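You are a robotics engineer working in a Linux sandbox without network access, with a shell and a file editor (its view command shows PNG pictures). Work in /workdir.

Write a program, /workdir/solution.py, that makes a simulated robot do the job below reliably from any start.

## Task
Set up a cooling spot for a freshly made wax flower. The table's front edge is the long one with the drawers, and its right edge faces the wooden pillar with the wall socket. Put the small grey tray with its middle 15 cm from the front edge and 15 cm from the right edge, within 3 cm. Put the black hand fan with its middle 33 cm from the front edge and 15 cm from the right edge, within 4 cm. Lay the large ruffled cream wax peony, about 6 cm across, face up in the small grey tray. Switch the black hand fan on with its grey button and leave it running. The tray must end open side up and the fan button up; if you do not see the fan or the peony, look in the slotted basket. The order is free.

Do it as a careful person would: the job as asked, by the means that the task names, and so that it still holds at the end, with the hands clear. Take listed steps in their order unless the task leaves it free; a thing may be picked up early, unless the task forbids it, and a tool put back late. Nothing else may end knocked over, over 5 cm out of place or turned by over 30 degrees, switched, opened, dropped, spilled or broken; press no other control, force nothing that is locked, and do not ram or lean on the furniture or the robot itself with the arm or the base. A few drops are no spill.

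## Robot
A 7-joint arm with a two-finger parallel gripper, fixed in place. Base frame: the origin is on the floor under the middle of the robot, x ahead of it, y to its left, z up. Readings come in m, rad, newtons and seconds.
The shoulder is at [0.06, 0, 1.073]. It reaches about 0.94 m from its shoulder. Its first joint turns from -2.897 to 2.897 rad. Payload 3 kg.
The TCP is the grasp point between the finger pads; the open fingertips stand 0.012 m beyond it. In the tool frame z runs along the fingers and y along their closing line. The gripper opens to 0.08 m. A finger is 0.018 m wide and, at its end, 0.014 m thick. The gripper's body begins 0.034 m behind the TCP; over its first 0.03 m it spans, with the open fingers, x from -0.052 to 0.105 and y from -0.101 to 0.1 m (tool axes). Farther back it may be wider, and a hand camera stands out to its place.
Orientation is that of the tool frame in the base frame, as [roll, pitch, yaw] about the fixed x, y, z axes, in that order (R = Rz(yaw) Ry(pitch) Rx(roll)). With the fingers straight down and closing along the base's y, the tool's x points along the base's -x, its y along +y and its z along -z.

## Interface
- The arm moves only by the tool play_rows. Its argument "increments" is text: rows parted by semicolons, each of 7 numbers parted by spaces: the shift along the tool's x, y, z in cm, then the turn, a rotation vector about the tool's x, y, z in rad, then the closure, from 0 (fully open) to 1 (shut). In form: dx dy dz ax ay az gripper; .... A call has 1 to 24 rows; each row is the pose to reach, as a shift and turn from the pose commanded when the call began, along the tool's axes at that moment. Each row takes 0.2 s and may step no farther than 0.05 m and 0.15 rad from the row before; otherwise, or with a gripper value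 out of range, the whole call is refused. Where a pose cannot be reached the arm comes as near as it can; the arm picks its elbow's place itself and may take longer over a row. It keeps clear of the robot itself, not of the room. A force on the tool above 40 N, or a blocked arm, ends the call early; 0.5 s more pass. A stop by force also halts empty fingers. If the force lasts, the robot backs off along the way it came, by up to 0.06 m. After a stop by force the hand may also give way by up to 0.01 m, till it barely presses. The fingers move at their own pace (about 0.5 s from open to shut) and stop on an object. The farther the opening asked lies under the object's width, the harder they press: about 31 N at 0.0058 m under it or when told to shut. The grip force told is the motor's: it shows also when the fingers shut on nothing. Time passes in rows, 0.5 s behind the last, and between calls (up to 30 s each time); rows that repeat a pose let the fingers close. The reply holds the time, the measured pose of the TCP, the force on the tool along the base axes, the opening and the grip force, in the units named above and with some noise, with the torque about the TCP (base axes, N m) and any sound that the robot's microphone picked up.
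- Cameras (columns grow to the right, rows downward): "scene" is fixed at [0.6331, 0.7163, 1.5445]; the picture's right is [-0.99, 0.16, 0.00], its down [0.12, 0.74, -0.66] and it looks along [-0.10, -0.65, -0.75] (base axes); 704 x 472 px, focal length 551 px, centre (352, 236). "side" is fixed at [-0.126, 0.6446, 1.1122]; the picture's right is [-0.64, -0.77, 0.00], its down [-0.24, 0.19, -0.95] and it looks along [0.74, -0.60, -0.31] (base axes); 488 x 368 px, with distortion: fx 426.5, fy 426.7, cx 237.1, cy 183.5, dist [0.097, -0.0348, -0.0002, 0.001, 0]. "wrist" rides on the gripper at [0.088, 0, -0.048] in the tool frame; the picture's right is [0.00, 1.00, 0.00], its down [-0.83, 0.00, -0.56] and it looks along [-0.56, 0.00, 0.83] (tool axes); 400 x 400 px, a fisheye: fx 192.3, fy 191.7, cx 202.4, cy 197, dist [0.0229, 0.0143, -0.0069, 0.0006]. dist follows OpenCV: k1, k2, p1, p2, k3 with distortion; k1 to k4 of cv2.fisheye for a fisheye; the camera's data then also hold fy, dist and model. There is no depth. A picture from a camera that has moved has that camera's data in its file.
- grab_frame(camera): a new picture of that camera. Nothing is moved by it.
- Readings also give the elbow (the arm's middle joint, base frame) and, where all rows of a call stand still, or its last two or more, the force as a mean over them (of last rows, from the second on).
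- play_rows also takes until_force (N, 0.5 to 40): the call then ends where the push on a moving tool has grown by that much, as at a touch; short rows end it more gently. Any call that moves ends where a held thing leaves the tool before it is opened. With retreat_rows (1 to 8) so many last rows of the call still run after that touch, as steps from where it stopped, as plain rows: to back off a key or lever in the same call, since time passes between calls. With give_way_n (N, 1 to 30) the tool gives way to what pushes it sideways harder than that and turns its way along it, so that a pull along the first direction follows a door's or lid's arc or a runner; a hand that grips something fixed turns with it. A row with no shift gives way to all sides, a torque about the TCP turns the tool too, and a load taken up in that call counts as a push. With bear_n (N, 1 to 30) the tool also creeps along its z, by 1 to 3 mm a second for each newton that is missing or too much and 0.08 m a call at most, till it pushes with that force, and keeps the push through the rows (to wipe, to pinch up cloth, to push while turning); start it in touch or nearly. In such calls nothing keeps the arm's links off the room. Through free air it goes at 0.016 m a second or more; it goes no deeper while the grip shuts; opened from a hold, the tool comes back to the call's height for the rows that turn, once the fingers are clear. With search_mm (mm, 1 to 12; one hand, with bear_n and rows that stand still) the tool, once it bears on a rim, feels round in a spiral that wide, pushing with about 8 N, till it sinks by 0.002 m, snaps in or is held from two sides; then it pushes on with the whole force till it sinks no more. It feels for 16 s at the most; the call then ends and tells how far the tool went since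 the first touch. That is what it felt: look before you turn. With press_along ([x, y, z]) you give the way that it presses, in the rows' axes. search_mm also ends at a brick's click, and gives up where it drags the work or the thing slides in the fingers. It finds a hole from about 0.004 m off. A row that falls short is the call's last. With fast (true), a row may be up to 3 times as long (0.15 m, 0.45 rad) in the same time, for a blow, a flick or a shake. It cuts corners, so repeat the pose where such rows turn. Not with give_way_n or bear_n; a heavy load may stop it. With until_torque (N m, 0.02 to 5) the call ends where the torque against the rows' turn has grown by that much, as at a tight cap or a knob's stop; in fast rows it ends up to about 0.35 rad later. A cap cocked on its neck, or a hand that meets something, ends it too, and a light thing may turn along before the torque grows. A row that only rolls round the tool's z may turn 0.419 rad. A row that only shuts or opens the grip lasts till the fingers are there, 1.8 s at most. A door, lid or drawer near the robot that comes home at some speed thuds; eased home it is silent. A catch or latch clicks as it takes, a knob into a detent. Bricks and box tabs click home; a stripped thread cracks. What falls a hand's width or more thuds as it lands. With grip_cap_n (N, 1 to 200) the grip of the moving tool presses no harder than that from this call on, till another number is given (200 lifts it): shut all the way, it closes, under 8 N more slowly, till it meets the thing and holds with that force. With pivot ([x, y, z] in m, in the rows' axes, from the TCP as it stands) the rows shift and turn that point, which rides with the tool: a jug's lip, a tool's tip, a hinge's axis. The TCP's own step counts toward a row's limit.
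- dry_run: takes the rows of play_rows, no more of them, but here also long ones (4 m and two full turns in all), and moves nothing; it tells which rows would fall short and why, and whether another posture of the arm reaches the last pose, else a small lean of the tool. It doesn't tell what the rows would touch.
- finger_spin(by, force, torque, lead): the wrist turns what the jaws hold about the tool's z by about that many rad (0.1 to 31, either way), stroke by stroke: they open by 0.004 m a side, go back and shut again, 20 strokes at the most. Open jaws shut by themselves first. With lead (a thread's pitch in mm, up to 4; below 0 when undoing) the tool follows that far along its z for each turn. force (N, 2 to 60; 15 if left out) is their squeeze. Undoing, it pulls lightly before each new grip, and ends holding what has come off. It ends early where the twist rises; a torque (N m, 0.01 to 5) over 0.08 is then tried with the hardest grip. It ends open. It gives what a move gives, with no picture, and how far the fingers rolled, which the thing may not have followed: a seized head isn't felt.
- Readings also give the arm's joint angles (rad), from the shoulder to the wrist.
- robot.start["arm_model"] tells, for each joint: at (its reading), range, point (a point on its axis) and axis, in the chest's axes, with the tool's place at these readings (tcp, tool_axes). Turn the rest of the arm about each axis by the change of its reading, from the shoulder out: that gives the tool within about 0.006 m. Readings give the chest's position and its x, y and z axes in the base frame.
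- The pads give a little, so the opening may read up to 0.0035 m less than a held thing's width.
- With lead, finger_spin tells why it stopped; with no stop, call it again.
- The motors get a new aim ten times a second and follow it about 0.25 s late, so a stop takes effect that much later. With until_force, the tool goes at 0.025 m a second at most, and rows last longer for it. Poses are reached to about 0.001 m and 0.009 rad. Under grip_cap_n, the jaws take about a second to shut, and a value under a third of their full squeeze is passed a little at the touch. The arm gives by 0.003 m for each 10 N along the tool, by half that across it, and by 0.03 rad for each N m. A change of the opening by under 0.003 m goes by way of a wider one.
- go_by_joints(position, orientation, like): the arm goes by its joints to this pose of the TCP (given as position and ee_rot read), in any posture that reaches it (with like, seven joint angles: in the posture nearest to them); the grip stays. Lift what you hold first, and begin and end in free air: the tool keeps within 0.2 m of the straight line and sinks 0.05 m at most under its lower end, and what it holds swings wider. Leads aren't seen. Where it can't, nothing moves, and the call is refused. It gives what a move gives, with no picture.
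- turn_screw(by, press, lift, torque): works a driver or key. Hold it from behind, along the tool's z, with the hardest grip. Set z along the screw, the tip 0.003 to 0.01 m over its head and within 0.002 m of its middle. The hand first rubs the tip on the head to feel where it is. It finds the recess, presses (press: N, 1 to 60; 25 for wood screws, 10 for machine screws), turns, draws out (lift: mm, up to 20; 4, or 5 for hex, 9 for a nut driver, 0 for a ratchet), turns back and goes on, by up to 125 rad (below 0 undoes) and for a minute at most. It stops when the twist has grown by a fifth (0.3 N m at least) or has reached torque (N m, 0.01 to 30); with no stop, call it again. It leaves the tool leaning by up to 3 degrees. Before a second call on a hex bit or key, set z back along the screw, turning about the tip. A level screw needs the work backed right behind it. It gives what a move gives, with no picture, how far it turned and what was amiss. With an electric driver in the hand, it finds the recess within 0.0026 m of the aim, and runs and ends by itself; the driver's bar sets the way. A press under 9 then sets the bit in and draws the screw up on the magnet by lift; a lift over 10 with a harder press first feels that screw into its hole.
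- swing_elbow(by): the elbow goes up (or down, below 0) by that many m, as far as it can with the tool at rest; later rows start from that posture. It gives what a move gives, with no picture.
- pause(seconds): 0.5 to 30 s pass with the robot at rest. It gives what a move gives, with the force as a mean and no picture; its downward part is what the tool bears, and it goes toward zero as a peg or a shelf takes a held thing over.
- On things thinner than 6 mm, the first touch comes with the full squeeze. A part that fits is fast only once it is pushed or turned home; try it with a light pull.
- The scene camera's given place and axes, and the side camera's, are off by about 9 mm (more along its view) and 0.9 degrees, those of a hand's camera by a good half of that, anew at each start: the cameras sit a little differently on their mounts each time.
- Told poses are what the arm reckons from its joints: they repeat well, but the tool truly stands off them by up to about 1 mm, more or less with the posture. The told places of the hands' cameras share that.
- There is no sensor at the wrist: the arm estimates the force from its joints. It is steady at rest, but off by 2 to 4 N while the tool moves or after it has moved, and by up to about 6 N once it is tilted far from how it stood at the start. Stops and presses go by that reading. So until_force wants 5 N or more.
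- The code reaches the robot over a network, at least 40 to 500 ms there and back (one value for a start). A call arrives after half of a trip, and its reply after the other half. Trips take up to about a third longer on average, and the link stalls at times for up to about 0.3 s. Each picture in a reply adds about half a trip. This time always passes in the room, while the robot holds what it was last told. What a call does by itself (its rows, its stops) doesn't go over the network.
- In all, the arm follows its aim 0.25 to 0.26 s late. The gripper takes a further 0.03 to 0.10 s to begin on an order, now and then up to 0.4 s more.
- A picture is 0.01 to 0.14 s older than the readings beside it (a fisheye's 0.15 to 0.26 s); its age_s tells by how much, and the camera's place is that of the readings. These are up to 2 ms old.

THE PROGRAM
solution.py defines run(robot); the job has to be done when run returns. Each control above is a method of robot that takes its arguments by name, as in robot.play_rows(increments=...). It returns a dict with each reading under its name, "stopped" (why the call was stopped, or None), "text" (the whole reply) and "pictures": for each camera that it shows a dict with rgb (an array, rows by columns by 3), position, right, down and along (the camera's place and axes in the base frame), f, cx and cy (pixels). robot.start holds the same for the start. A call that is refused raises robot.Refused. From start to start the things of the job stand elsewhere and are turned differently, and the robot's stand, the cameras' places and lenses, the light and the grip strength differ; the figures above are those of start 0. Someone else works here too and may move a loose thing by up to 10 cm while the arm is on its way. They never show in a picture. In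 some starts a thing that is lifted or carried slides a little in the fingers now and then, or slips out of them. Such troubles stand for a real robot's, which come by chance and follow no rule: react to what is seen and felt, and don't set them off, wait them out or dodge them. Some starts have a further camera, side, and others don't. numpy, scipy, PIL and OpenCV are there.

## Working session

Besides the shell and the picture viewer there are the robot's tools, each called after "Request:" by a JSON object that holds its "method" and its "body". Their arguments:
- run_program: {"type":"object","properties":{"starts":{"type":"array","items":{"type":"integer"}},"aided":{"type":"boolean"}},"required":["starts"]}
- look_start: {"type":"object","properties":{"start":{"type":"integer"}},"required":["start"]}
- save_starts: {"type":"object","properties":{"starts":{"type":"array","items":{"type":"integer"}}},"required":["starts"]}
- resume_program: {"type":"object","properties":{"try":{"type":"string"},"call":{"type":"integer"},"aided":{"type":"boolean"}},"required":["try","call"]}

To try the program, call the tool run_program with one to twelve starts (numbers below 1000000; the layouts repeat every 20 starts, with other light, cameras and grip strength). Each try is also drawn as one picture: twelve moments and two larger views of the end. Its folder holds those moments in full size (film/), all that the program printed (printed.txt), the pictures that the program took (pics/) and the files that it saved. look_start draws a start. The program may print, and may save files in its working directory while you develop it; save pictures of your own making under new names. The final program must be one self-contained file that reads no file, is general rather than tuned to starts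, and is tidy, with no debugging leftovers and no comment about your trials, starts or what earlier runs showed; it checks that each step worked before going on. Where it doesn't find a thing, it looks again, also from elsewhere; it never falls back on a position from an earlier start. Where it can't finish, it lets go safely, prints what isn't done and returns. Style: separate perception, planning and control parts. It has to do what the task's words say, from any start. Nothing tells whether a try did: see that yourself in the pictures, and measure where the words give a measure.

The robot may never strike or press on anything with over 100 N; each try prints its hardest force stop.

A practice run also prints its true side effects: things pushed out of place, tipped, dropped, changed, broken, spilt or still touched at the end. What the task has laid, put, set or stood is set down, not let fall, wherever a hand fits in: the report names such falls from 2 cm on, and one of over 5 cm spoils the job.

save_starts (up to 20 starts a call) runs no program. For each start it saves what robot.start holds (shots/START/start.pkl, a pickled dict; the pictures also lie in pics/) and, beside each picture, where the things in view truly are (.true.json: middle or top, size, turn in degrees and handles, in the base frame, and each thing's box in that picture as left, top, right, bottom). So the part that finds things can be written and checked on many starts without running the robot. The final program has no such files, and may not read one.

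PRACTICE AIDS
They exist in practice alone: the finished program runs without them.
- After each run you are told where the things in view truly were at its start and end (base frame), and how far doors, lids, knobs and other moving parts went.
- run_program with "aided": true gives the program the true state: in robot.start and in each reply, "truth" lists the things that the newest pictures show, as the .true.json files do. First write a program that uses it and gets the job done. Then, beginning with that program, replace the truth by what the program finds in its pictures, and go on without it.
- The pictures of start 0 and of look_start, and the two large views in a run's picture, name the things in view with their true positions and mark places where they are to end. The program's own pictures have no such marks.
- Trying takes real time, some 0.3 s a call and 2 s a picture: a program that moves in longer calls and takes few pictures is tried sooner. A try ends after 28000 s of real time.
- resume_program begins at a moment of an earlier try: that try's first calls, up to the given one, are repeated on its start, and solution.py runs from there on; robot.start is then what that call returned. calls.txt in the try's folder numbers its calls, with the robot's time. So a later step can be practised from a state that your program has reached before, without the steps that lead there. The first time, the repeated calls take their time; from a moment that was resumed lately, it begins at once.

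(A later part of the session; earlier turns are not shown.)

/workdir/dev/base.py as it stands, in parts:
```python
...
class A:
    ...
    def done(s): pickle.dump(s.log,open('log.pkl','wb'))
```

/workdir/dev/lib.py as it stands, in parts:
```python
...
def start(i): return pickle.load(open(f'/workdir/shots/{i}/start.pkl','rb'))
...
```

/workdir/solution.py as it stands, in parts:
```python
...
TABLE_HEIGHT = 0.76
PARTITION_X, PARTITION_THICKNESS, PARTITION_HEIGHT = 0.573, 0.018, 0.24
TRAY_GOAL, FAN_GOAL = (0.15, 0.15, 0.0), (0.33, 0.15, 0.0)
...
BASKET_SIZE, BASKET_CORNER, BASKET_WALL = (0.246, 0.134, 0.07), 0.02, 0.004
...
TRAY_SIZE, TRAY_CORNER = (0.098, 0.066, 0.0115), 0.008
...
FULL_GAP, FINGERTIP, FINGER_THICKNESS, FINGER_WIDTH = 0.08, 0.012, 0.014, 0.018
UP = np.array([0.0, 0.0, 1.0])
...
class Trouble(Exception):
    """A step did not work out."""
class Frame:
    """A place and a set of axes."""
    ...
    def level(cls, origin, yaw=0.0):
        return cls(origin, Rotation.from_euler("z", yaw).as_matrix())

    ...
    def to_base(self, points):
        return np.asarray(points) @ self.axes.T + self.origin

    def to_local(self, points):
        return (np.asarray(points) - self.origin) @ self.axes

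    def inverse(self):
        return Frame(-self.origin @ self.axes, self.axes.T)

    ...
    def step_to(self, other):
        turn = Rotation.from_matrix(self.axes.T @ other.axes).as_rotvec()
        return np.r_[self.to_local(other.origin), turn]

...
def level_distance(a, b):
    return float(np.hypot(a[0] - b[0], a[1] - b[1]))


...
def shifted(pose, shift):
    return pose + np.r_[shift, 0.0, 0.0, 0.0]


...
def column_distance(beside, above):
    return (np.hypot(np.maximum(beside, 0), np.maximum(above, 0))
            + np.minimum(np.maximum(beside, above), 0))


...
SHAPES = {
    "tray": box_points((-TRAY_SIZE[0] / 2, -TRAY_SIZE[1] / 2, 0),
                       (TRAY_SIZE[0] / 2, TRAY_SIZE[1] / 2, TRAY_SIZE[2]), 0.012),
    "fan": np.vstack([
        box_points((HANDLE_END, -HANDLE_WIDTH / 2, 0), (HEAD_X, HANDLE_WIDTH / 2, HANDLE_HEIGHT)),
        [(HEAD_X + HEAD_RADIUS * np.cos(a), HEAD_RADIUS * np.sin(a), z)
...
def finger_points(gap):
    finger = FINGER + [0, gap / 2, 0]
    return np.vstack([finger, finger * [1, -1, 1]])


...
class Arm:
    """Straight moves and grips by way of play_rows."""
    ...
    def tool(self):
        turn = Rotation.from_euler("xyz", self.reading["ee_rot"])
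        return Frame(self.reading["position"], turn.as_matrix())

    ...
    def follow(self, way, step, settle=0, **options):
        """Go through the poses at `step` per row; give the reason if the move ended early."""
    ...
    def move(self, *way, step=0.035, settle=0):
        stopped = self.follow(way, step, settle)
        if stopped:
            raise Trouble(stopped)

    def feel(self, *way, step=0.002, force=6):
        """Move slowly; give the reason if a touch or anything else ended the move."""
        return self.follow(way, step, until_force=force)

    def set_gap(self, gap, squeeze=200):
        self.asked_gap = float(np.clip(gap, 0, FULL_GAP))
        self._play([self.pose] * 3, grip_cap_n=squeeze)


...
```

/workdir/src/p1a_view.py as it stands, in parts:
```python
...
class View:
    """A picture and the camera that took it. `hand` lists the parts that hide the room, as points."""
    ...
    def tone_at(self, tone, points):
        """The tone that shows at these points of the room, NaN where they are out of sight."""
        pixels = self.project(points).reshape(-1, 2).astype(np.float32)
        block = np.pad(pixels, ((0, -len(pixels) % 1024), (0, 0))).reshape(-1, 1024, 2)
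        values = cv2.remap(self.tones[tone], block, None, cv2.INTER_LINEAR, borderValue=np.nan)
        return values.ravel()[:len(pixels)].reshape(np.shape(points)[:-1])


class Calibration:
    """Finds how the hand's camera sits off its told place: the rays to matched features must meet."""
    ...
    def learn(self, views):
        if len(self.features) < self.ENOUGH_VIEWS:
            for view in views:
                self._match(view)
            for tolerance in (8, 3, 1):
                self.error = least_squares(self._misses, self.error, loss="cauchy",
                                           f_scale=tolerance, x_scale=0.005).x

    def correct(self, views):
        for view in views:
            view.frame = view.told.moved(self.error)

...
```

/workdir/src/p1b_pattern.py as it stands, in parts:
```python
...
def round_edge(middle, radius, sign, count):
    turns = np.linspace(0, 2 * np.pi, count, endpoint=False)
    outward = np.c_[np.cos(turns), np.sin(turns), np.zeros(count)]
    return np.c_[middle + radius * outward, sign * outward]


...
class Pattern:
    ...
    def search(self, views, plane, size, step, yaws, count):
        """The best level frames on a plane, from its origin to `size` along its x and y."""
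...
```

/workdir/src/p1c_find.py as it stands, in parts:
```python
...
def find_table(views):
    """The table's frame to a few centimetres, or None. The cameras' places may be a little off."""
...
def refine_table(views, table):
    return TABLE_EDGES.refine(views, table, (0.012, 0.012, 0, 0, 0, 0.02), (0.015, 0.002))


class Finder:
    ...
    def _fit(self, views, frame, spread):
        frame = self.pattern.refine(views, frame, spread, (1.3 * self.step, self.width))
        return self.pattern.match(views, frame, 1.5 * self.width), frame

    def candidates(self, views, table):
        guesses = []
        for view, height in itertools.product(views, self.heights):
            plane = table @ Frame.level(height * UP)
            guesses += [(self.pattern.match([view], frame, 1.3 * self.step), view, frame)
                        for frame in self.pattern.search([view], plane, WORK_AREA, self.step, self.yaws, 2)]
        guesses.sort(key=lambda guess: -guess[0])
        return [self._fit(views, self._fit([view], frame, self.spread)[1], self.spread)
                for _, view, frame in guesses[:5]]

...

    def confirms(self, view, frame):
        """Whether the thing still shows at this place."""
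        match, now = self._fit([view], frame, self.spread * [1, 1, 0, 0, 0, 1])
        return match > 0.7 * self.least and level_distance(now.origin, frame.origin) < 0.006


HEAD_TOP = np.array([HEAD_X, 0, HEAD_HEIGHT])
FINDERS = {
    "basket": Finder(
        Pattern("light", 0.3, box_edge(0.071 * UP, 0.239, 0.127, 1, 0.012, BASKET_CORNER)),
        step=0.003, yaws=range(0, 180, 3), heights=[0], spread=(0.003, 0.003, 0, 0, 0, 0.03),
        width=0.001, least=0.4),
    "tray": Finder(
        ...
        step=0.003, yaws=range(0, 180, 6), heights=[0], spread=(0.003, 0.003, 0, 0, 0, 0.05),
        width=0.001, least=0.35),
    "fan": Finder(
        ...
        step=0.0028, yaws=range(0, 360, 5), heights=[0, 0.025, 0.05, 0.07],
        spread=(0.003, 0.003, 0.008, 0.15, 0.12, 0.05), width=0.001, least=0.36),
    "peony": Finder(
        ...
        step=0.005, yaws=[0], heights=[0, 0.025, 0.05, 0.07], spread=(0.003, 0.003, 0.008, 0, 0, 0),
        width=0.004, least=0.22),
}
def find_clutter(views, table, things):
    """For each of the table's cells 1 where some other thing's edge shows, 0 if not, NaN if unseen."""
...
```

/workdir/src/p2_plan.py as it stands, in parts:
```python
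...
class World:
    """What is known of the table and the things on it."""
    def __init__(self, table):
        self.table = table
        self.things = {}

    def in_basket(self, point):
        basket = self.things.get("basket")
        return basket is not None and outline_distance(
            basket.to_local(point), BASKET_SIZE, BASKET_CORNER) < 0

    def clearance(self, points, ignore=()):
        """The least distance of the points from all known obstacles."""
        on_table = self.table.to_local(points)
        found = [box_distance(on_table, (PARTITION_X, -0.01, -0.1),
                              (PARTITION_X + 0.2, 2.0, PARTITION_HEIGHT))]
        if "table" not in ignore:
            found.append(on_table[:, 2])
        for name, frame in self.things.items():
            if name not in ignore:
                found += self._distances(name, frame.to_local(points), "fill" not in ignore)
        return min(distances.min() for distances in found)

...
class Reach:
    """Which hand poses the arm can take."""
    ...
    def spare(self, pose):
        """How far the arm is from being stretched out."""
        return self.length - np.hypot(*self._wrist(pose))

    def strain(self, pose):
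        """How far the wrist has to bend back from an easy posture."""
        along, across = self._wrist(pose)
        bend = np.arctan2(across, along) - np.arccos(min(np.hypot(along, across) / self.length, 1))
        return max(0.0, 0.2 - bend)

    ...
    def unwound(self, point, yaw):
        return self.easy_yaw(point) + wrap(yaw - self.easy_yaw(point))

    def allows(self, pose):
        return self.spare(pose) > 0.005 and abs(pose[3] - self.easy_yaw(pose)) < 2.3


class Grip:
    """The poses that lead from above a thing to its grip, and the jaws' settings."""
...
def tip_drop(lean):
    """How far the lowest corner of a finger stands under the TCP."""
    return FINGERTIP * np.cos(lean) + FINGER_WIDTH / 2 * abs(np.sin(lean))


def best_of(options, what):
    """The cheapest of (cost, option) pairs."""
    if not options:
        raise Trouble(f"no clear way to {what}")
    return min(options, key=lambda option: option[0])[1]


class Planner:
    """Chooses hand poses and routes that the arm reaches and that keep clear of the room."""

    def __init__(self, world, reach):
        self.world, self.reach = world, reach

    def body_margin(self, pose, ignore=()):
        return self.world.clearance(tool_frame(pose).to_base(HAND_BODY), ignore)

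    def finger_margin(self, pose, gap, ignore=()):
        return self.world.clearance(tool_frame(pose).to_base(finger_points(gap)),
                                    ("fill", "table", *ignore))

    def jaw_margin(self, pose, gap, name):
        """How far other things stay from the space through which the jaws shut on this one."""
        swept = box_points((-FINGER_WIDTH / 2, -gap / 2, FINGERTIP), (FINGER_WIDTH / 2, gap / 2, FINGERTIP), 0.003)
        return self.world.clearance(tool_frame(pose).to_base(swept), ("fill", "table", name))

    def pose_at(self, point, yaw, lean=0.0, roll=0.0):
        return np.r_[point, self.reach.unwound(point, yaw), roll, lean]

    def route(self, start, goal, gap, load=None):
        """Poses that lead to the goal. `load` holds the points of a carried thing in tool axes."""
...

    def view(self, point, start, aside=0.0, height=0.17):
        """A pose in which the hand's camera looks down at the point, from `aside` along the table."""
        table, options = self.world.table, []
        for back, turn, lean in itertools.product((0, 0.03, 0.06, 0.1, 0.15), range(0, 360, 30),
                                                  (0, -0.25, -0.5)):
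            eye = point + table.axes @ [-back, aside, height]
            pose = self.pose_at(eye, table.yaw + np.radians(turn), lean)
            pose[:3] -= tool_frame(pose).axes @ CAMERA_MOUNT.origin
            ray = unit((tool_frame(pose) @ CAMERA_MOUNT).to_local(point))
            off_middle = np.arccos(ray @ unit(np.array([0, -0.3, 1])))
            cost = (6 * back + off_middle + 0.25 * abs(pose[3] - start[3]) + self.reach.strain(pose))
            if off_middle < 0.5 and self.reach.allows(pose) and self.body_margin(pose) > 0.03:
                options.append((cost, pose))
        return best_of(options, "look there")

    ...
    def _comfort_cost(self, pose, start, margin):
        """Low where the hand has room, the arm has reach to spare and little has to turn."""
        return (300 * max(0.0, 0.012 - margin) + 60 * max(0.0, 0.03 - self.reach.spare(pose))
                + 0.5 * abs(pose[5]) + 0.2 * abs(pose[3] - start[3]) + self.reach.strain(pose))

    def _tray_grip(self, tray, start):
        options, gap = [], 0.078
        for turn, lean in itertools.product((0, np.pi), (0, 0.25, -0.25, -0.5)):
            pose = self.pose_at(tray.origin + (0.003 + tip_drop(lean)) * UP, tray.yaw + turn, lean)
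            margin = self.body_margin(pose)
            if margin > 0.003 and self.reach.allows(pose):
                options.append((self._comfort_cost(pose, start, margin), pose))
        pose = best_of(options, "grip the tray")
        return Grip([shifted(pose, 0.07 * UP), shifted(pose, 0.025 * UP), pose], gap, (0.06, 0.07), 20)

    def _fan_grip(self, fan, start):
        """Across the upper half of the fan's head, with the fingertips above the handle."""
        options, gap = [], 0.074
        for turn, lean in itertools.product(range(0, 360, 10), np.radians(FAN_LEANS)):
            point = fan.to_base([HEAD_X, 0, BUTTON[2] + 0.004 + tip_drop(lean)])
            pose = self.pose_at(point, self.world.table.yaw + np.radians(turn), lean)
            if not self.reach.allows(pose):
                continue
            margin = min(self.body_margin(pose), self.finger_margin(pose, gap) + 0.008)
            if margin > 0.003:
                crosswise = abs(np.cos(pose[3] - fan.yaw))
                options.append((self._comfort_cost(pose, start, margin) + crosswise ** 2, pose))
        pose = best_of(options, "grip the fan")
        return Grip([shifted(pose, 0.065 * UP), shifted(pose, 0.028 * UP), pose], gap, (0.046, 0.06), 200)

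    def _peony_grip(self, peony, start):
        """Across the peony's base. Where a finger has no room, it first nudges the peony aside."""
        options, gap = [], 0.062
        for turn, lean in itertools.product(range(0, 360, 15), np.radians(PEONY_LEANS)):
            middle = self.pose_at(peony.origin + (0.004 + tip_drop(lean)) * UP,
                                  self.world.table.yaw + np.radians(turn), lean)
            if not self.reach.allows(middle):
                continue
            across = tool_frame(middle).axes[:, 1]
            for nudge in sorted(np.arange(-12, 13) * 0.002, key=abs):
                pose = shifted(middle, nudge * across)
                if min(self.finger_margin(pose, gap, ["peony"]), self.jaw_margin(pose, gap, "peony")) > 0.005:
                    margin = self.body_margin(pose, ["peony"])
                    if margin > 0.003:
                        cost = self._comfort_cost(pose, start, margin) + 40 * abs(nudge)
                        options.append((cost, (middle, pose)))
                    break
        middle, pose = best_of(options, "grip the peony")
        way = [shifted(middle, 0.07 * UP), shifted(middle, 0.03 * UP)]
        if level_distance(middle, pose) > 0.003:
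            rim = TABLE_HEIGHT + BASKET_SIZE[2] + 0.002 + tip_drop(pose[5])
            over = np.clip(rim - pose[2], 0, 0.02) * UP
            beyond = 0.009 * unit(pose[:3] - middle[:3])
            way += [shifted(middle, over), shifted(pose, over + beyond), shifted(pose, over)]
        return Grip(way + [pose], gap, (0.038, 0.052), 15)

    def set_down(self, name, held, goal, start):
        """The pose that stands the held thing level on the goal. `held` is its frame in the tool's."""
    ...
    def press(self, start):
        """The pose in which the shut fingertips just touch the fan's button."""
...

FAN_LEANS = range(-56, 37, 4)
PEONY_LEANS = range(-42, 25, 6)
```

View /workdir/v/a.png

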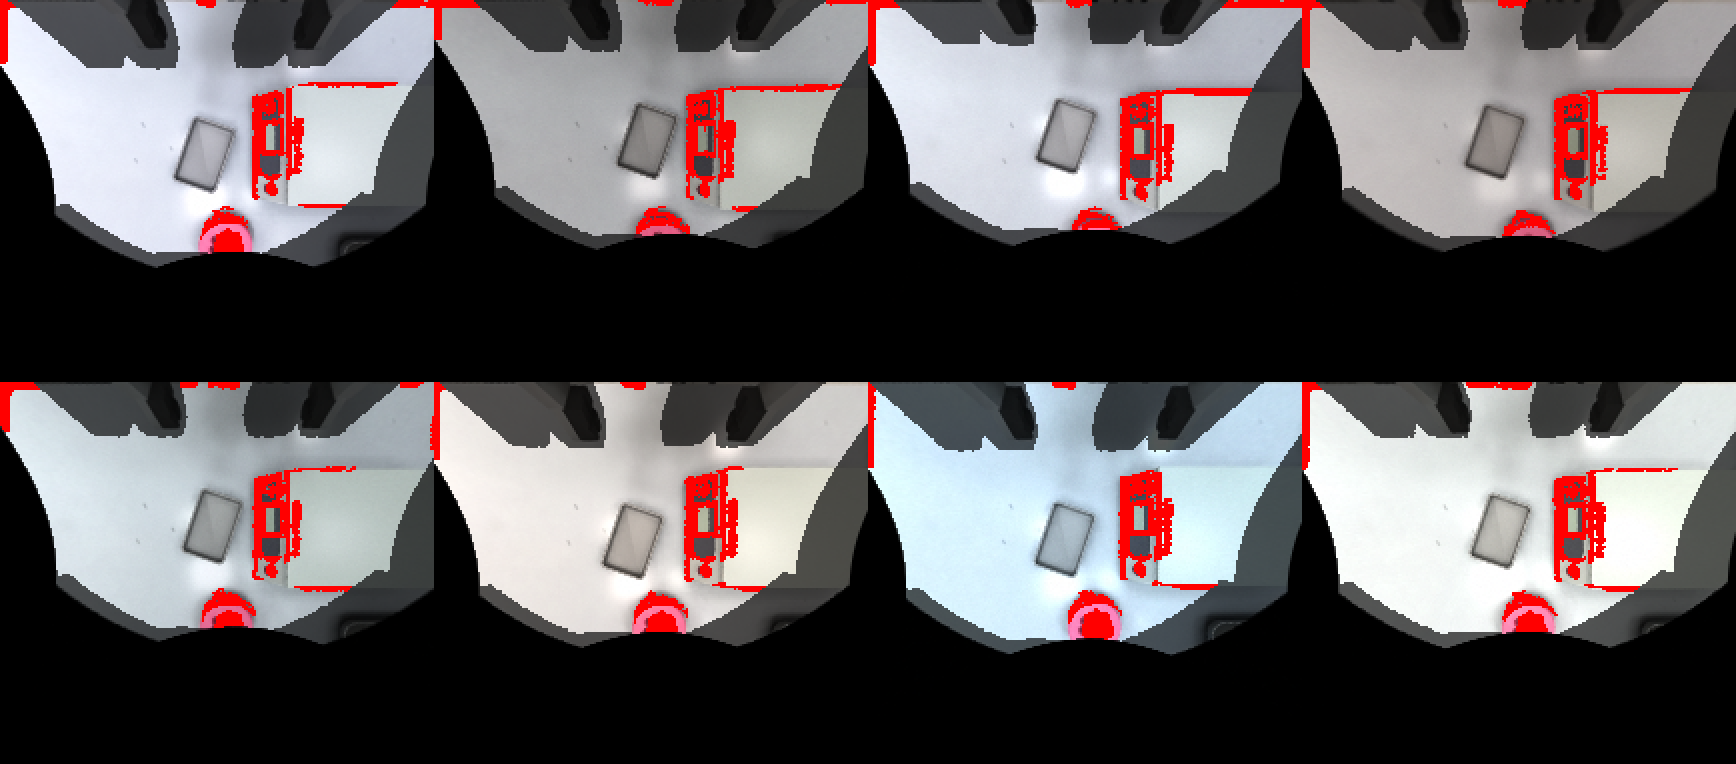

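```bash
cd /workdir && python3 - <<'E'
s=open('src/p1c_find.py').read()
a=s.index("    def candidates(self, views, table):"); b=s.index("    def confirms(")
s=s[:a]+'''    def best(self, views, table):
        """The match and the frame of what looks most like the thing."""
        guesses = []
        for view, height in itertools.product(views, self.heights):
            plane = table @ Frame.level(height * UP)
            guesses += [(self.pattern.match([view], frame, 1.3 * self.step), view, frame)
                        for frame in self.pattern.search([view], plane, WORK_AREA, self.step, self.yaws, 2)]
        guesses.sort(key=lambda guess: -guess[0])
        fits = [self._fit(views, self._fit([view], frame, self.spread)[1], self.spread)
                for _, view, frame in guesses[:6]]
        return max(fits, key=lambda fit: fit[0])

    def find(self, views, table, expected):
        """The thing's frame, or None. It is sought where it is expected first."""
        match, frame = self._fit(views, expected, self.spread)
        if match < 1.15 * self.least:
            match, frame = max((match, frame), self.best(views, table), key=lambda fit: fit[0])
        return frame if match > self.least else None

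'''+s[b:]
s=s.replace("width=0.001, least=0.4)","width=0.001, least=0.5)").replace("least=0.35","least=0.45").replace("least=0.36","least=0.46").replace("least=0.22","least=0.27")
s+='''def rotor_flicker(views, fan):
    """How much more the fan's grille changes between still pictures than its hub does."""
    def change(radii):
        points = fan.to_base(np.vstack([round_edge(HEAD_TOP, radius, 1, 120)[:, :3] for radius in radii]))
        shades = np.exp([view.tone_at("light", points) for view in views])
        return np.std(shades / shades.mean(1, keepdims=True), 0).mean() * shades.mean()

    return change(np.linspace(0.013, 0.021, 6)) / change(np.linspace(0.002, 0.009, 6))


'''
open('src/p1c_find.py','w').write(s)

s=open('src/p2_plan.py').read()
s=s.replace('''        self.things = {}

''','''        self.things = {}
        self.clutter = np.zeros(CELLS.shape[:2], bool)
        self.clutter_distance = np.ones(CELLS.shape[:2])

    def note_clutter(self, marks):
        off_the_edges = CELLS[..., :2].min(-1) > 0.02
        self.clutter = np.where(np.isnan(marks), self.clutter, marks > 0) & off_the_edges
        if self.clutter.any():
            self.clutter_distance = ndimage.distance_transform_edt(~self.clutter) * CELL

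''',1)
s=s.replace('''        if "table" not in ignore:
            found.append(on_table[:, 2])
''','''        beside = ndimage.map_coordinates(self.clutter_distance, on_table[:, :2].T / CELL, order=1, cval=1)
        found.append(column_distance(beside, on_table[:, 2] - CLUTTER_HEIGHT))
        if "table" not in ignore:
            found.append(on_table[:, 2])
''')
s=s.replace('''        self.world, self.reach = world, reach
''','''        self.world, self.reach = world, reach
        self.failed_poses = []
''')
s=s.replace('''    """Chooses hand poses and routes that the arm reaches and that keep clear of the room."""
''','''    """Chooses hand poses and routes that the arm reaches and that keep clear of the room."""

    FAN_LEANS, PEONY_LEANS = np.radians(range(-56, 37, 4)), np.radians(range(-42, 25, 6))
''')
s=s.replace("np.radians(FAN_LEANS)","self.FAN_LEANS").replace("np.radians(PEONY_LEANS)","self.PEONY_LEANS")
s=s[:s.index("FAN_LEANS = range(-56")]
s=s.replace('''    def view(self, point, start, aside=0.0, height=0.17):
        """A pose in which the hand's camera looks down at the point, from `aside` along the table."""''','''    def view(self, point, offset, start):
        """A pose in which the hand's camera looks down at the point, from an offset in table axes."""''')
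s=s.replace("eye = point + table.axes @ [-back, aside, height]","eye = point + table.axes @ np.subtract(offset, [back, 0, 0])")
s=s.replace('''        """Low where the hand has room, the arm has reach to spare and little has to turn."""
        return (300 * max(0.0, 0.012 - margin) + 60 * max(0.0, 0.03 - self.reach.spare(pose))
                + 0.5 * abs(pose[5]) + 0.2 * abs(pose[3] - start[3]) + self.reach.strain(pose))''','''        """Low for a roomy pose in easy reach that needs little turning and has not failed before."""
        repeats = sum(np.exp(-np.linalg.norm((pose - failed) * [40, 40, 40, 3, 3, 3]))
                      for failed in self.failed_poses)
        return (300 * max(0.0, 0.012 - margin) + 60 * max(0.0, 0.03 - self.reach.spare(pose)) + 2 * repeats
                + 0.5 * abs(pose[5]) + 0.2 * abs(pose[3] - start[3]) + self.reach.strain(pose))''')
a=s.index("    def _tray_grip("); b=s.index("    def _fan_grip(")
s=s[:a]+'''    def _tray_grip(self, tray, start):
        """Across the tray's width or, where a finger has no room beside it, on one of its walls."""
        length, width, _ = TRAY_SIZE
        holds = [(30 * abs(x), x, 0, 0, width) for x in (0, -0.012, 0.012, -0.024, 0.024)]
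        for side in (-0.5, 0.5):
            holds += [(2.0, 0, side * (width - TRAY_WALL), 0, TRAY_WALL),
                      (2.5, side * (length - TRAY_WALL), 0, np.pi / 2, TRAY_WALL)]
        options = []
        for (cost, x, y, yaw, span), turn, lean in itertools.product(holds, (0, np.pi), (0, -0.25)):
            pose = self.pose_at(tray.to_base([x, y, 0.004 + tip_drop(lean)]), tray.yaw + yaw + turn, lean)
            margin = min(self.body_margin(pose), self.finger_margin(pose, span + 0.012, ["tray"]) + 0.003)
            if margin > 0.004 and self.reach.allows(pose):
                options.append((cost + self._comfort_cost(pose, start, margin + 0.004), (pose, span)))
        pose, span = best_of(options, "grip the tray")
        return Grip([shifted(pose, 0.07 * UP), shifted(pose, 0.03 * UP), pose],
                    span + 0.012, (span - 0.004, span + 0.004), 20)

'''+s[b:]
s=s.replace('''            margin = min(self.body_margin(pose), self.finger_margin(pose, gap) + 0.008)
            if margin > 0.003:''','''            margin = min(self.body_margin(pose), self.finger_margin(pose, gap) + 0.008)
            if margin > 0.003 and self.jaw_margin(pose, gap, "fan") > 0:''')
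open('src/p2_plan.py','w').write(s)
E
cat > src/p4_job.py <<'E'


# ======================================================================================
# The job
# ======================================================================================

class Scout:
    """Carries the hand's camera about and keeps the picture of the world up to date."""

    # Hand poses over the table's corner. They differ in all three angles, for the calibration.
    SURVEY = [(0.22, 0.25, 0.24, 0.0, 0.0, 0.35), (0.3, 0.22, 0.2, 0.3, 0.35, -0.4),
              (0.26, 0.14, 0.22, 1.2, 0.0, 0.3), (0.32, 0.22, 0.2, 1.7, -0.3, -0.45),
              (0.26, 0.28, 0.2, 2.7, 0.3, -0.2), (0.36, 0.15, 0.2, 3.1, 0.0, -0.45)]
    EYE_OFFSETS = [(0, 0.05, 0.17), (-0.06, 0, 0.16), (0, -0.05, 0.17)]
    SEARCH_SPOTS = [(0.46, 0.14, 0.06), (0.2, 0.14, 0.06), (0.2, 0.4, 0.06), (0.46, 0.4, 0.06)]

    def __init__(self, robot, arm):
        self.robot, self.arm = robot, arm
        self.calibration, self.reach = Calibration(), Reach(robot.start)
        self.load = None
        self.world = World(self._find_table())
        self.plan = Planner(self.world, self.reach)

    def go(self, pose, **options):
        self.arm.move(*self.plan.route(self.arm.pose, pose, self.arm.gap, self.load), **options)

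    def snap(self):
        parts = np.split(finger_points(self.arm.gap), 2) + ([] if self.load is None else [self.load])
        picture = self.robot.grab_frame(camera="wrist")["pictures"]["wrist"]
        view = View(picture, [self.arm.tool.to_base(part) for part in parts])
        self.calibration.correct([view])
        return view

    def _find_table(self):
        """Look until the view from over the table's corner bears out where it was taken to be."""
        views, last = [View(self.robot.start["pictures"]["scene"])], None
        for turn in (1.0, -2.0, 0.5, 1.0, -0.5, 0.0):
            views.append(self.snap())
            table, pose = find_table(views), self.arm.pose
            if table and last and np.linalg.norm(last.step_to(table) * [1, 1, 1, 0, 0, 0.3]) < 0.06:
                return table
            if table:
                over = table.to_base([0.16, 0.14, PARTITION_HEIGHT + 0.05])
                pose = np.r_[over, self.reach.unwound(over, table.yaw), 0, -0.2]
            else:
                pose = pose + [0, 0, 0.03, turn, 0, 0]
            self.arm.move(pose, settle=2)
            last = table
        raise Trouble("the table was not found")

    def _views_from(self, poses):
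        views = []
        for pose in poses:
            self.go(pose, settle=3)
            views.append(self.snap())
        self.calibration.learn(views)
        self.calibration.correct(views)
        return views

    def _look(self, point):
        return self._views_from(self.plan.view(point, offset, self.arm.pose) for offset in self.EYE_OFFSETS)

    def survey(self):
        """Calibrate the hand's camera, measure the table and the basket, and sight the other things."""
        world = self.world
        poses = [self.plan.pose_at(world.table.to_base([x, y, z]), world.table.yaw + yaw, lean, roll)
                 for x, y, z, yaw, roll, lean in self.SURVEY]
        views = self._views_from(filter(self.reach.allows, poses))
        world.table = refine_table(views, world.table)
        for name, finder in FINDERS.items():
            world.things[name] = finder.best(views[-3:], world.table)[1]
        self.locate("basket")
        self.calibration.correct(views)
        world.table = refine_table(views, world.table)

    def locate(self, name):
        """Measure a thing from close by. If it is not where it was, look all over the table."""
        world = self.world
        spots = [world.things[name].origin + 0.02 * UP, *world.table.to_base(self.SEARCH_SPOTS)]
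        if name == "basket":
            spots[0] = spots[0] + 0.04 * UP
        for _ in range(8):
            spot = spots.pop(0)
            views = self._look(spot)
            frame = FINDERS[name].find(views, world.table, world.things[name])
            if frame:
                world.things[name] = frame
                if level_distance(frame.origin, spot) < 0.06:
                    world.note_clutter(find_clutter(views, world.table, world.things))
                    return frame
                spots.insert(0, np.r_[frame.origin[:2], max(frame.origin[2] + 0.02, spot[2])])
            elif not spots:
                break
        raise Trouble(f"the {name} was not found")

    def still_there(self, name):
        return FINDERS[name].confirms(self.snap(), self.world.things[name])

    def fan_runs(self):
        fan = self.world.things["fan"]
        self.go(self.plan.view(fan.to_base(HEAD_TOP), 0.09 * UP, self.arm.pose))
        self.robot.pause(seconds=2)
        return rotor_flicker([self.snap() for _ in range(5)], fan) > 2


class Job:
    """The steps of the task. Each one looks first and acts only if something is left to do."""

    ATTEMPTS, ROUNDS = 6, 3

    def __init__(self, robot):
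        self.robot, self.arm = robot, Arm(robot)
        self.scout = Scout(robot, self.arm)
        self.world, self.plan = self.scout.world, self.scout.plan
        self.grip, self.doubted = None, None
        self.presses = 0

    def run(self):
        """Go round the steps until a whole round finds nothing to do; give what is not done."""
        self.scout.survey()
        steps = dict(zip(GOALS, (self.place_tray, self.place_fan, self.place_peony, self.start_fan)))
        for _ in range(self.ROUNDS):
            attempts = {goal: self._achieve(step) for goal, step in steps.items()}
            if all(count == 0 for count in attempts.values()):
                break
        return [goal for goal, count in attempts.items() if count is None]

    def _achieve(self, step):
        """Repeat a step until it finds its goal met; give the number of attempts, or None."""
        for attempt in range(self.ATTEMPTS):
            try:
                if step():
                    return attempt
            except (Trouble, self.robot.Refused) as trouble:
                print(f"{step.__name__}: {trouble}")
                self.let_go()
        return None

    def place_tray(self):
        goal = self.world.table.to_base(TRAY_GOAL)
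        if level_distance(self.scout.locate("tray").origin, goal) < 0.015:
            return True
        self._set_down("tray", self._pick("tray"), goal)
        return False

    def place_fan(self):
        goal = self.world.table.to_base(FAN_GOAL)
        fan = self.scout.locate("fan")
        if level_distance(fan.origin, goal) < 0.02 and fan.tilt < 0.08:
            return True
        self._set_down("fan", self._pick("fan"), goal)
        return False

    def place_peony(self):
        x, y, z = self.world.things["tray"].to_local(self.scout.locate("peony").origin)
        if abs(x) < 0.024 and abs(y) < 0.009 and z < TRAY_FLOOR + 0.005:
            return True
        self._set_down("peony", self._pick("peony"), self.world.things["tray"].origin + TRAY_FLOOR * UP)
        return False

    def start_fan(self):
        if self.presses > 1:
            self.robot.pause(seconds=30)  # a rotor that was switched off takes this long to stop
        if self.scout.locate("fan").tilt > 0.15:
            raise Trouble("the fan does not lie flat")
        if self.scout.fan_runs():
            return True
        self._press_button()
        return False

    def _check_place(self, name):
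        """Make sure that a thing was not moved since it was measured, unless that was just settled."""
        place = self.world.things[name].origin
        settled = self.doubted is not None and level_distance(place, self.doubted) < 0.003
        if not settled and not self.scout.still_there(name):
            self.doubted = place
            return False
        return True

    def _pick(self, name):
        """Grip a thing and lift it; give its frame in the tool's."""
        arm, thing = self.arm, self.world.things[name]
        grip = self.plan.grip(name, arm.pose)
        arm.set_gap(grip.gap)
        self.scout.go(grip.way[0], settle=3)
        if not self._check_place(name):
            raise Trouble(f"the {name} is no longer seen where it was")
        self.grip = grip
        self.plan.failed_poses.append(grip.way[-1])
        arm.move(grip.way[1], step=0.015)
        arm.feel(*grip.way[2:])
        if np.linalg.norm(arm.pose[:3] - grip.way[-1][:3]) > 0.004:
            raise Trouble(f"the fingers met something on their way to the {name}")
        arm.set_gap(0, grip.squeeze)
        if not grip.holds(arm.gap):
            raise Trouble(f"the fingers missed the {name}")
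        self.plan.failed_poses.pop()
        held = arm.tool.inverse() @ thing
        self.carried = name, held
        self.scout.load = held.to_base(SHAPES[name])
        del self.world.things[name]
        over_rim = TABLE_HEIGHT + BASKET_SIZE[2] + 0.015 - thing.to_base(SHAPES[name])[:, 2].min()
        arm.move(shifted(arm.pose, max(0.02, over_rim * self.world.in_basket(thing.origin)) * UP), step=0.008)
        return held

    def _set_down(self, name, held, goal):
        pose = self.plan.set_down(name, held, goal, self.arm.pose)
        self.scout.go(shifted(pose, 0.018 * UP), step=0.025, settle=3)
        if not self.grip.holds(self.arm.gap):
            raise Trouble(f"the {name} slipped")
        if name == "peony" and not self._check_place("tray"):
            self._set_down(name, held, self.scout.locate("tray").origin + TRAY_FLOOR * UP)
            return
        for force in (5, 7):
            if self.arm.pose[2] > pose[2] + 0.003:
                self.arm.feel(shifted(pose, -0.005 * UP), step=0.0012, force=force)
        self._release()

    def _release(self):
        arm = self.arm
        if self.scout.load is not None:
            name, held = self.carried
            place = arm.tool @ held
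            self.world.things[name] = Frame.level(place.origin, place.yaw)
            if name == "tray":
                self.world.things[name].origin[2] = TABLE_HEIGHT
        if self.grip and arm.gap > 0.001:
            arm.set_gap(min(arm.gap + 0.01, self.grip.gap))
        self.grip = self.scout.load = None
        arm.follow([shifted(arm.pose, 0.06 * UP)], 0.012)

    def let_go(self):
        """Lower what is still held until it rests, then draw the hand back."""
        if self.scout.load is not None and self.arm.gap > 0.001:
            self.arm.feel(shifted(self.arm.pose, (TABLE_HEIGHT - self.arm.pose[2]) * UP))
        if self.grip or self.arm.pose[2] < TABLE_HEIGHT + 0.1:
            self._release()

    def _press_button(self):
        arm, touch = self.arm, self.plan.press(self.arm.pose)
        self.scout.go(shifted(touch, 0.08 * UP), settle=3)
        if not self._check_place("fan"):
            raise Trouble("the fan is no longer seen where it was")
        arm.set_gap(0)
        arm.move(shifted(touch, 0.008 * UP), step=0.012)
        self.presses += 1
        arm.feel(shifted(touch, -0.008 * UP), step=0.001, force=min(5 + 2 * self.presses, 12))
        arm.move(shifted(touch, 0.08 * UP), step=0.02)
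        arm.set_gap(FULL_GAP)

    def withdraw(self):
        table = self.world.table
        self.scout.go(np.r_[table.to_base([0.2, 0.15, 0.3]), self.arm.pose[3], 0, 0])


GOALS = ("the tray in its place", "the fan in its place", "the peony in the tray", "the fan running")


def run(robot):
    undone = GOALS
    try:
        job = Job(robot)
        undone = job.run()
        job.withdraw()
    except (Trouble, robot.Refused) as trouble:
        print(f"Stopped: {trouble}")
    print("Not done: " + "; ".join(undone) if undone else "All done.")
E
cat > dev/wrap.py <<'E'


# ---------------- dev logging ----------------
import pickle, time, sys, io, contextlib, traceback
np.set_printoptions(precision=3,suppress=True,linewidth=200)
_NAMES={'small weighing tray':'tray','black hand fan':'fan','large wax peony':'peony'}
_OFFS={'tray':90,'fan':180,'peony':0}
_L=[]; _T={}; _F=open('out.txt','w'); _tag=['']
def _p(*a): print(*a,file=_F,flush=True)
def _up(r):
    for t in r.get('truth',[]):
        if t['name'] in _NAMES and 'centre' in t:
            n=_NAMES[t['name']]
            if n in _T and (np.linalg.norm(np.subtract(_T[n]['centre'],t['centre']))>0.003): _p('TRUTH',n,_T[n]['centre'],'->',t['centre'],t['yaw'],t['tilt'])
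            _T[n]=t
def _wrap(cls,name,before=None,after=None):
    f=getattr(cls,name) if cls else globals()[name]
    def g(*a,**k):
        if before: before(*a,**k)
        r=f(*a,**k)
        if after: after(r,*a,**k)
        return r
    g.__name__=name
    if cls: setattr(cls,name,g)
    else: globals()[name]=g
def _tagger(t):
    def b(s,*a,**k): _tag[0]=' '.join([t]+[x for x in a if isinstance(x,str)]); _p('==',_tag[0])
    return b
def _played(r,s,poses,**k):
    l=s.reading; _p('  %.1f'%l['time_s'],poses[-1],'err',((np.array(l['position'])-poses[-1][:3])*1000).round(1),l['force'],l['finger_gap'],l['grasp_force'],l['joint angles'],l.get('heard',''),(r or '')[:100])
def _snapped(v,s):
    r=s.robot._last; _up(r); _L.append(dict(pictures=r['pictures'],reading={k:x for k,x in s.arm.reading.items() if k not in('truth','pictures')},tag=_tag[0],T=dict(_T),load=s.load,err=s.calibration.error.copy()))
def _located(f,s,n):
    _L[-1]['found']=(f.origin,f.axes); _L[-1]['table']=(s.world.table.origin,s.world.table.axes); _L[-1]['clutter']=s.world.clutter
    _p('LOC',n,s.world.table.to_local(f.origin),'yaw %.0f tilt %.0f'%(np.degrees(f.yaw-s.world.table.yaw),np.degrees(f.tilt)),'err',((f.origin-[*_T[n]['centre'][:2],_T[n]['foot_top_z'][0]])*1000).round(1) if n in _T else '',_T[n]['tilt'] if n in _T else '','cal',(s.calibration.error*1000).round(1))
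for _n in ('_find_table','still_there','fan_runs'): _wrap(Scout,_n,_tagger(_n))
_wrap(Scout,'survey',_tagger('survey'),lambda r,s:_p('TABLE',s.world.table.origin,np.degrees(s.world.table.yaw)))
_wrap(Scout,'locate',_tagger('look'),_located)
for _n in ('_pick','_set_down','_release','let_go','_press_button'): _wrap(Job,_n,_tagger(_n))
_wrap(Arm,'_play',None,_played); _wrap(Scout,'snap',None,_snapped)
_wrap(None,'rotor_flicker',None,lambda r,*a:_p('FLICKER',r))
_wrap(Finder,'_fit',None,lambda r,s,v,f,sp:(len(v)>1 or _tag[0].startswith('still')) and _p('   fit',len(v),'%.2f'%r[0],'moved %.1f'%(1000*level_distance(r[1].origin,f.origin))))
_run=run
class _Spy:
    def __init__(s,r): s._r=r
    def __getattr__(s,n): return getattr(s._r,n)
    def grab_frame(s,**k): s._last=s._r.grab_frame(**k); return s._last
def run(robot):
    _up(robot.start); t=time.process_time()
    try: _run(_Spy(robot))
    finally:
        _p('CPU',time.process_time()-t); pickle.dump(dict(start=robot.start,log=_L),open('log.pkl','wb'))
E
cat > build.sh <<'E'
#!/bin/sh
# ./build.sh [dev extras...]  -> solution.py
cd /workdir; cat src/p*.py "$@" > solution.py; python3 -m py_compile solution.py
E
chmod +x build.sh; ./build.sh dev/wrap.py; df -h . | tail -1; du -sh runs
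```

```text
/dev/vda        252G  1.8G   80G   3% /
390M	runs
```

Request:
{"method": "run_program", "body": {"starts": [0,1], "aided": true}}

```text
start 0: the program ran to its end; ended at 294 s after 193 calls; force stops 0; side effects: none; picture: runs/009_start0/film.png
truly, at the start (base frame, m): small weighing tray middle [0.515, 0.376, 0.766], turned -109.0 degrees; white desk top top [0.49, 0.25, 0.76], turned -90.0 degrees; black hand fan middle [0.801, 0.242, 0.831], turned -103.0 degrees; large wax peony middle [0.799, 0.129, 0.826], turned -70.0 degrees; small weighing tray top [0.515, 0.376, 0.763], turned -109.0 degrees; black hand fan button middle [0.802, 0.247, 0.829], slid to -0.0 (shut 0.0, open 0.002)
truly, at the end (base frame, m): small weighing tray middle [0.429, 0.208, 0.766], turned -109.0 degrees; white desk top top [0.49, 0.25, 0.76], turned -90.0 degrees; black hand fan middle [0.612, 0.207, 0.783], turned -110.0 degrees; large wax peony middle [0.418, 0.21, 0.778], turned 2.0 degrees; small weighing tray top [0.429, 0.208, 0.763], turned -109.0 degrees; black hand fan rotor middle [0.629, 0.254, 0.796], turned to 966235.8 degrees (shut 0.0, open 360.0); tare button middle [0.45, 0.454, 0.783], slid to -0.0 (shut 0.0, open 0.002); blue hand fan button middle [0.762, 0.237, 0.808], slid to -0.0 (shut 0.0, open 0.002); seven-petal silicone mould middle [0.634, 0.398, 0.771], turned -75.0 degrees; scale power button middle [0.556, 0.455, 0.784], slid to -0.0 (shut 0.0, open 0.002); blue hand fan rotor middle [0.759, 0.285, 0.803], turned to 0.0 degrees (shut 0.0, open 360.0); small five-petal silicone mould middle [0.76, 0.142, 0.798], turned -90.0 degrees; blue hand fan middle [0.761, 0.246, 0.792], turned -87.0 degrees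; stick box middle [0.76, 0.173, 0.775], turned -90.0 degrees; slotted basket middle [0.781, 0.212, 0.795], turned -90.0 degrees; wick box middle [0.812, 0.239, 0.786], turned -90.0 degrees
truly, parts that move: black hand fan button slides from 0 (shut) to 2 (open) mm: -0 at the start, -0 to 1 on the way, -0 at the end; tare button slides from 0 (shut) to 2 (open) mm: -0 at the start, -0 to -0 on the way, -0 at the end; scale power button slides from 0 (shut) to 2 (open) mm: -0 at the start, -0 to -0 on the way, -0 at the end; blue hand fan button slides from 0 (shut) to 2 (open) mm: -0 at the start, -0 to -0 on the way, -0 at the end; blue hand fan rotor turns from 0 (shut) to 360 (open) degrees: 0 at the start, 0 to 0 on the way, 0 at the end; black hand fan rotor turns from 0 (shut) to 360 (open) degrees: 0 at the start, 0 to 966236 on the way, 966236 at the end; lockable drawer slides from 0 (shut) to 330 (open) mm: 0 at the start, 0 to 0 on the way, 0 at the end
All done.

start 1: the program ran to its end; ended at 812 s after 396 calls; force stops 0; side effects: wax peony tipped; picture: runs/009_start1/film.png
truly, at the start (base frame, m): small weighing tray middle [0.044, 0.69, 0.766], turned -64.0 degrees; white desk top top [0.099, 0.594, 0.76], turned -45.0 degrees; black hand fan middle [0.324, 0.808, 0.831], turned -58.0 degrees; large wax peony middle [0.403, 0.727, 0.826], turned -25.0 degrees; small weighing tray top [0.044, 0.69, 0.763], turned -64.0 degrees; tare button middle [-0.074, 0.71, 0.783], slid to -0.0 (shut 0.0, open 0.002)
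truly, at the end (base frame, m): small weighing tray middle [0.083, 0.51, 0.766], turned -62.0 degrees; white desk top top [0.099, 0.594, 0.76], turned -45.0 degrees; black hand fan middle [0.216, 0.652, 0.783], turned -74.0 degrees; large wax peony middle [0.084, 0.51, 0.777], turned -51.0 degrees; small weighing tray top [0.083, 0.51, 0.763], turned -62.0 degrees; black hand fan rotor middle [0.203, 0.701, 0.796], turned to 7954657.7 degrees (shut 0.0, open 360.0); tare button middle [-0.074, 0.71, 0.783], slid to -0.0 (shut 0.0, open 0.002); seven-petal silicone mould middle [0.096, 0.8, 0.771], turned -30.0 degrees; scale power button middle [0.0, 0.786, 0.784], slid to -0.0 (shut 0.0, open 0.002); small five-petal silicone mould middle [0.366, 0.708, 0.798], turned -45.0 degrees; blue hand fan middle [0.294, 0.783, 0.792], turned -42.0 degrees; stick box middle [0.344, 0.73, 0.775], turned -45.0 degrees; slotted basket middle [0.332, 0.773, 0.795], turned -45.0 degrees; wick box middle [0.334, 0.814, 0.786], turned -45.0 degrees; wick tab box middle [0.412, 0.736, 0.788], turned -45.0 degrees; digital scale middle [-0.108, 0.815, 0.78], turned 45.0 degrees
truly, parts that move: tare button slides from 0 (shut) to 2 (open) mm: -0 at the start, -0 to -0 on the way, -0 at the end; scale power button slides from 0 (shut) to 2 (open) mm: -0 at the start, -0 to -0 on the way, -0 at the end; drawer lock turns from 0 (shut) to 90 (open) degrees: -0 at the start, -0 to -0 on the way, -0 at the end; black hand fan button slides from 0 (shut) to 2 (open) mm: -0 at the start, -0 to 1.2 on the way, -0 at the end; blue hand fan rotor turns from 0 (shut) to 360 (open) degrees: 0 at the start, 0 to 0 on the way, 0 at the end; blue hand fan button slides from 0 (shut) to 2 (open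) mm: -0 at the start, -0 to -0 on the way, -0 at the end; black hand fan rotor turns from 0 (shut) to 360 (open) degrees: 0 at the start, 0 to 7.95466e+06 on the way, 7.95466e+06 at the end; lockable drawer slides from 0 (shut) to 330 (open) mm: 0 at the start, 0 to 0 on the way, 0 at the end
place_peony: stopped in row 4: the held thing left the tool; the commanded pose is now the measured one
place_peony: no clear way to grip the peony
place_peony: no clear way to grip the peony
place_peony: no clear way to grip the peony
place_peony: no clear way to grip the peony
place_peony: no clear way to grip the peony
place_peony: no clear way to grip the peony
place_peony: no clear way to grip the peony
place_peony: no clear way to grip the peony
place_peony: no clear way to grip the peony
place_peony: stopped in row 3: the held thing left the tool; the commanded pose is now the measured one
place_peony: no clear way to grip the peony
place_peony: no clear way to grip the peony
place_peony: no clear way to grip the peony
place_peony: no clear way to grip the peony
place_peony: no clear way to grip the peony
Not done: the peony in the tray
```

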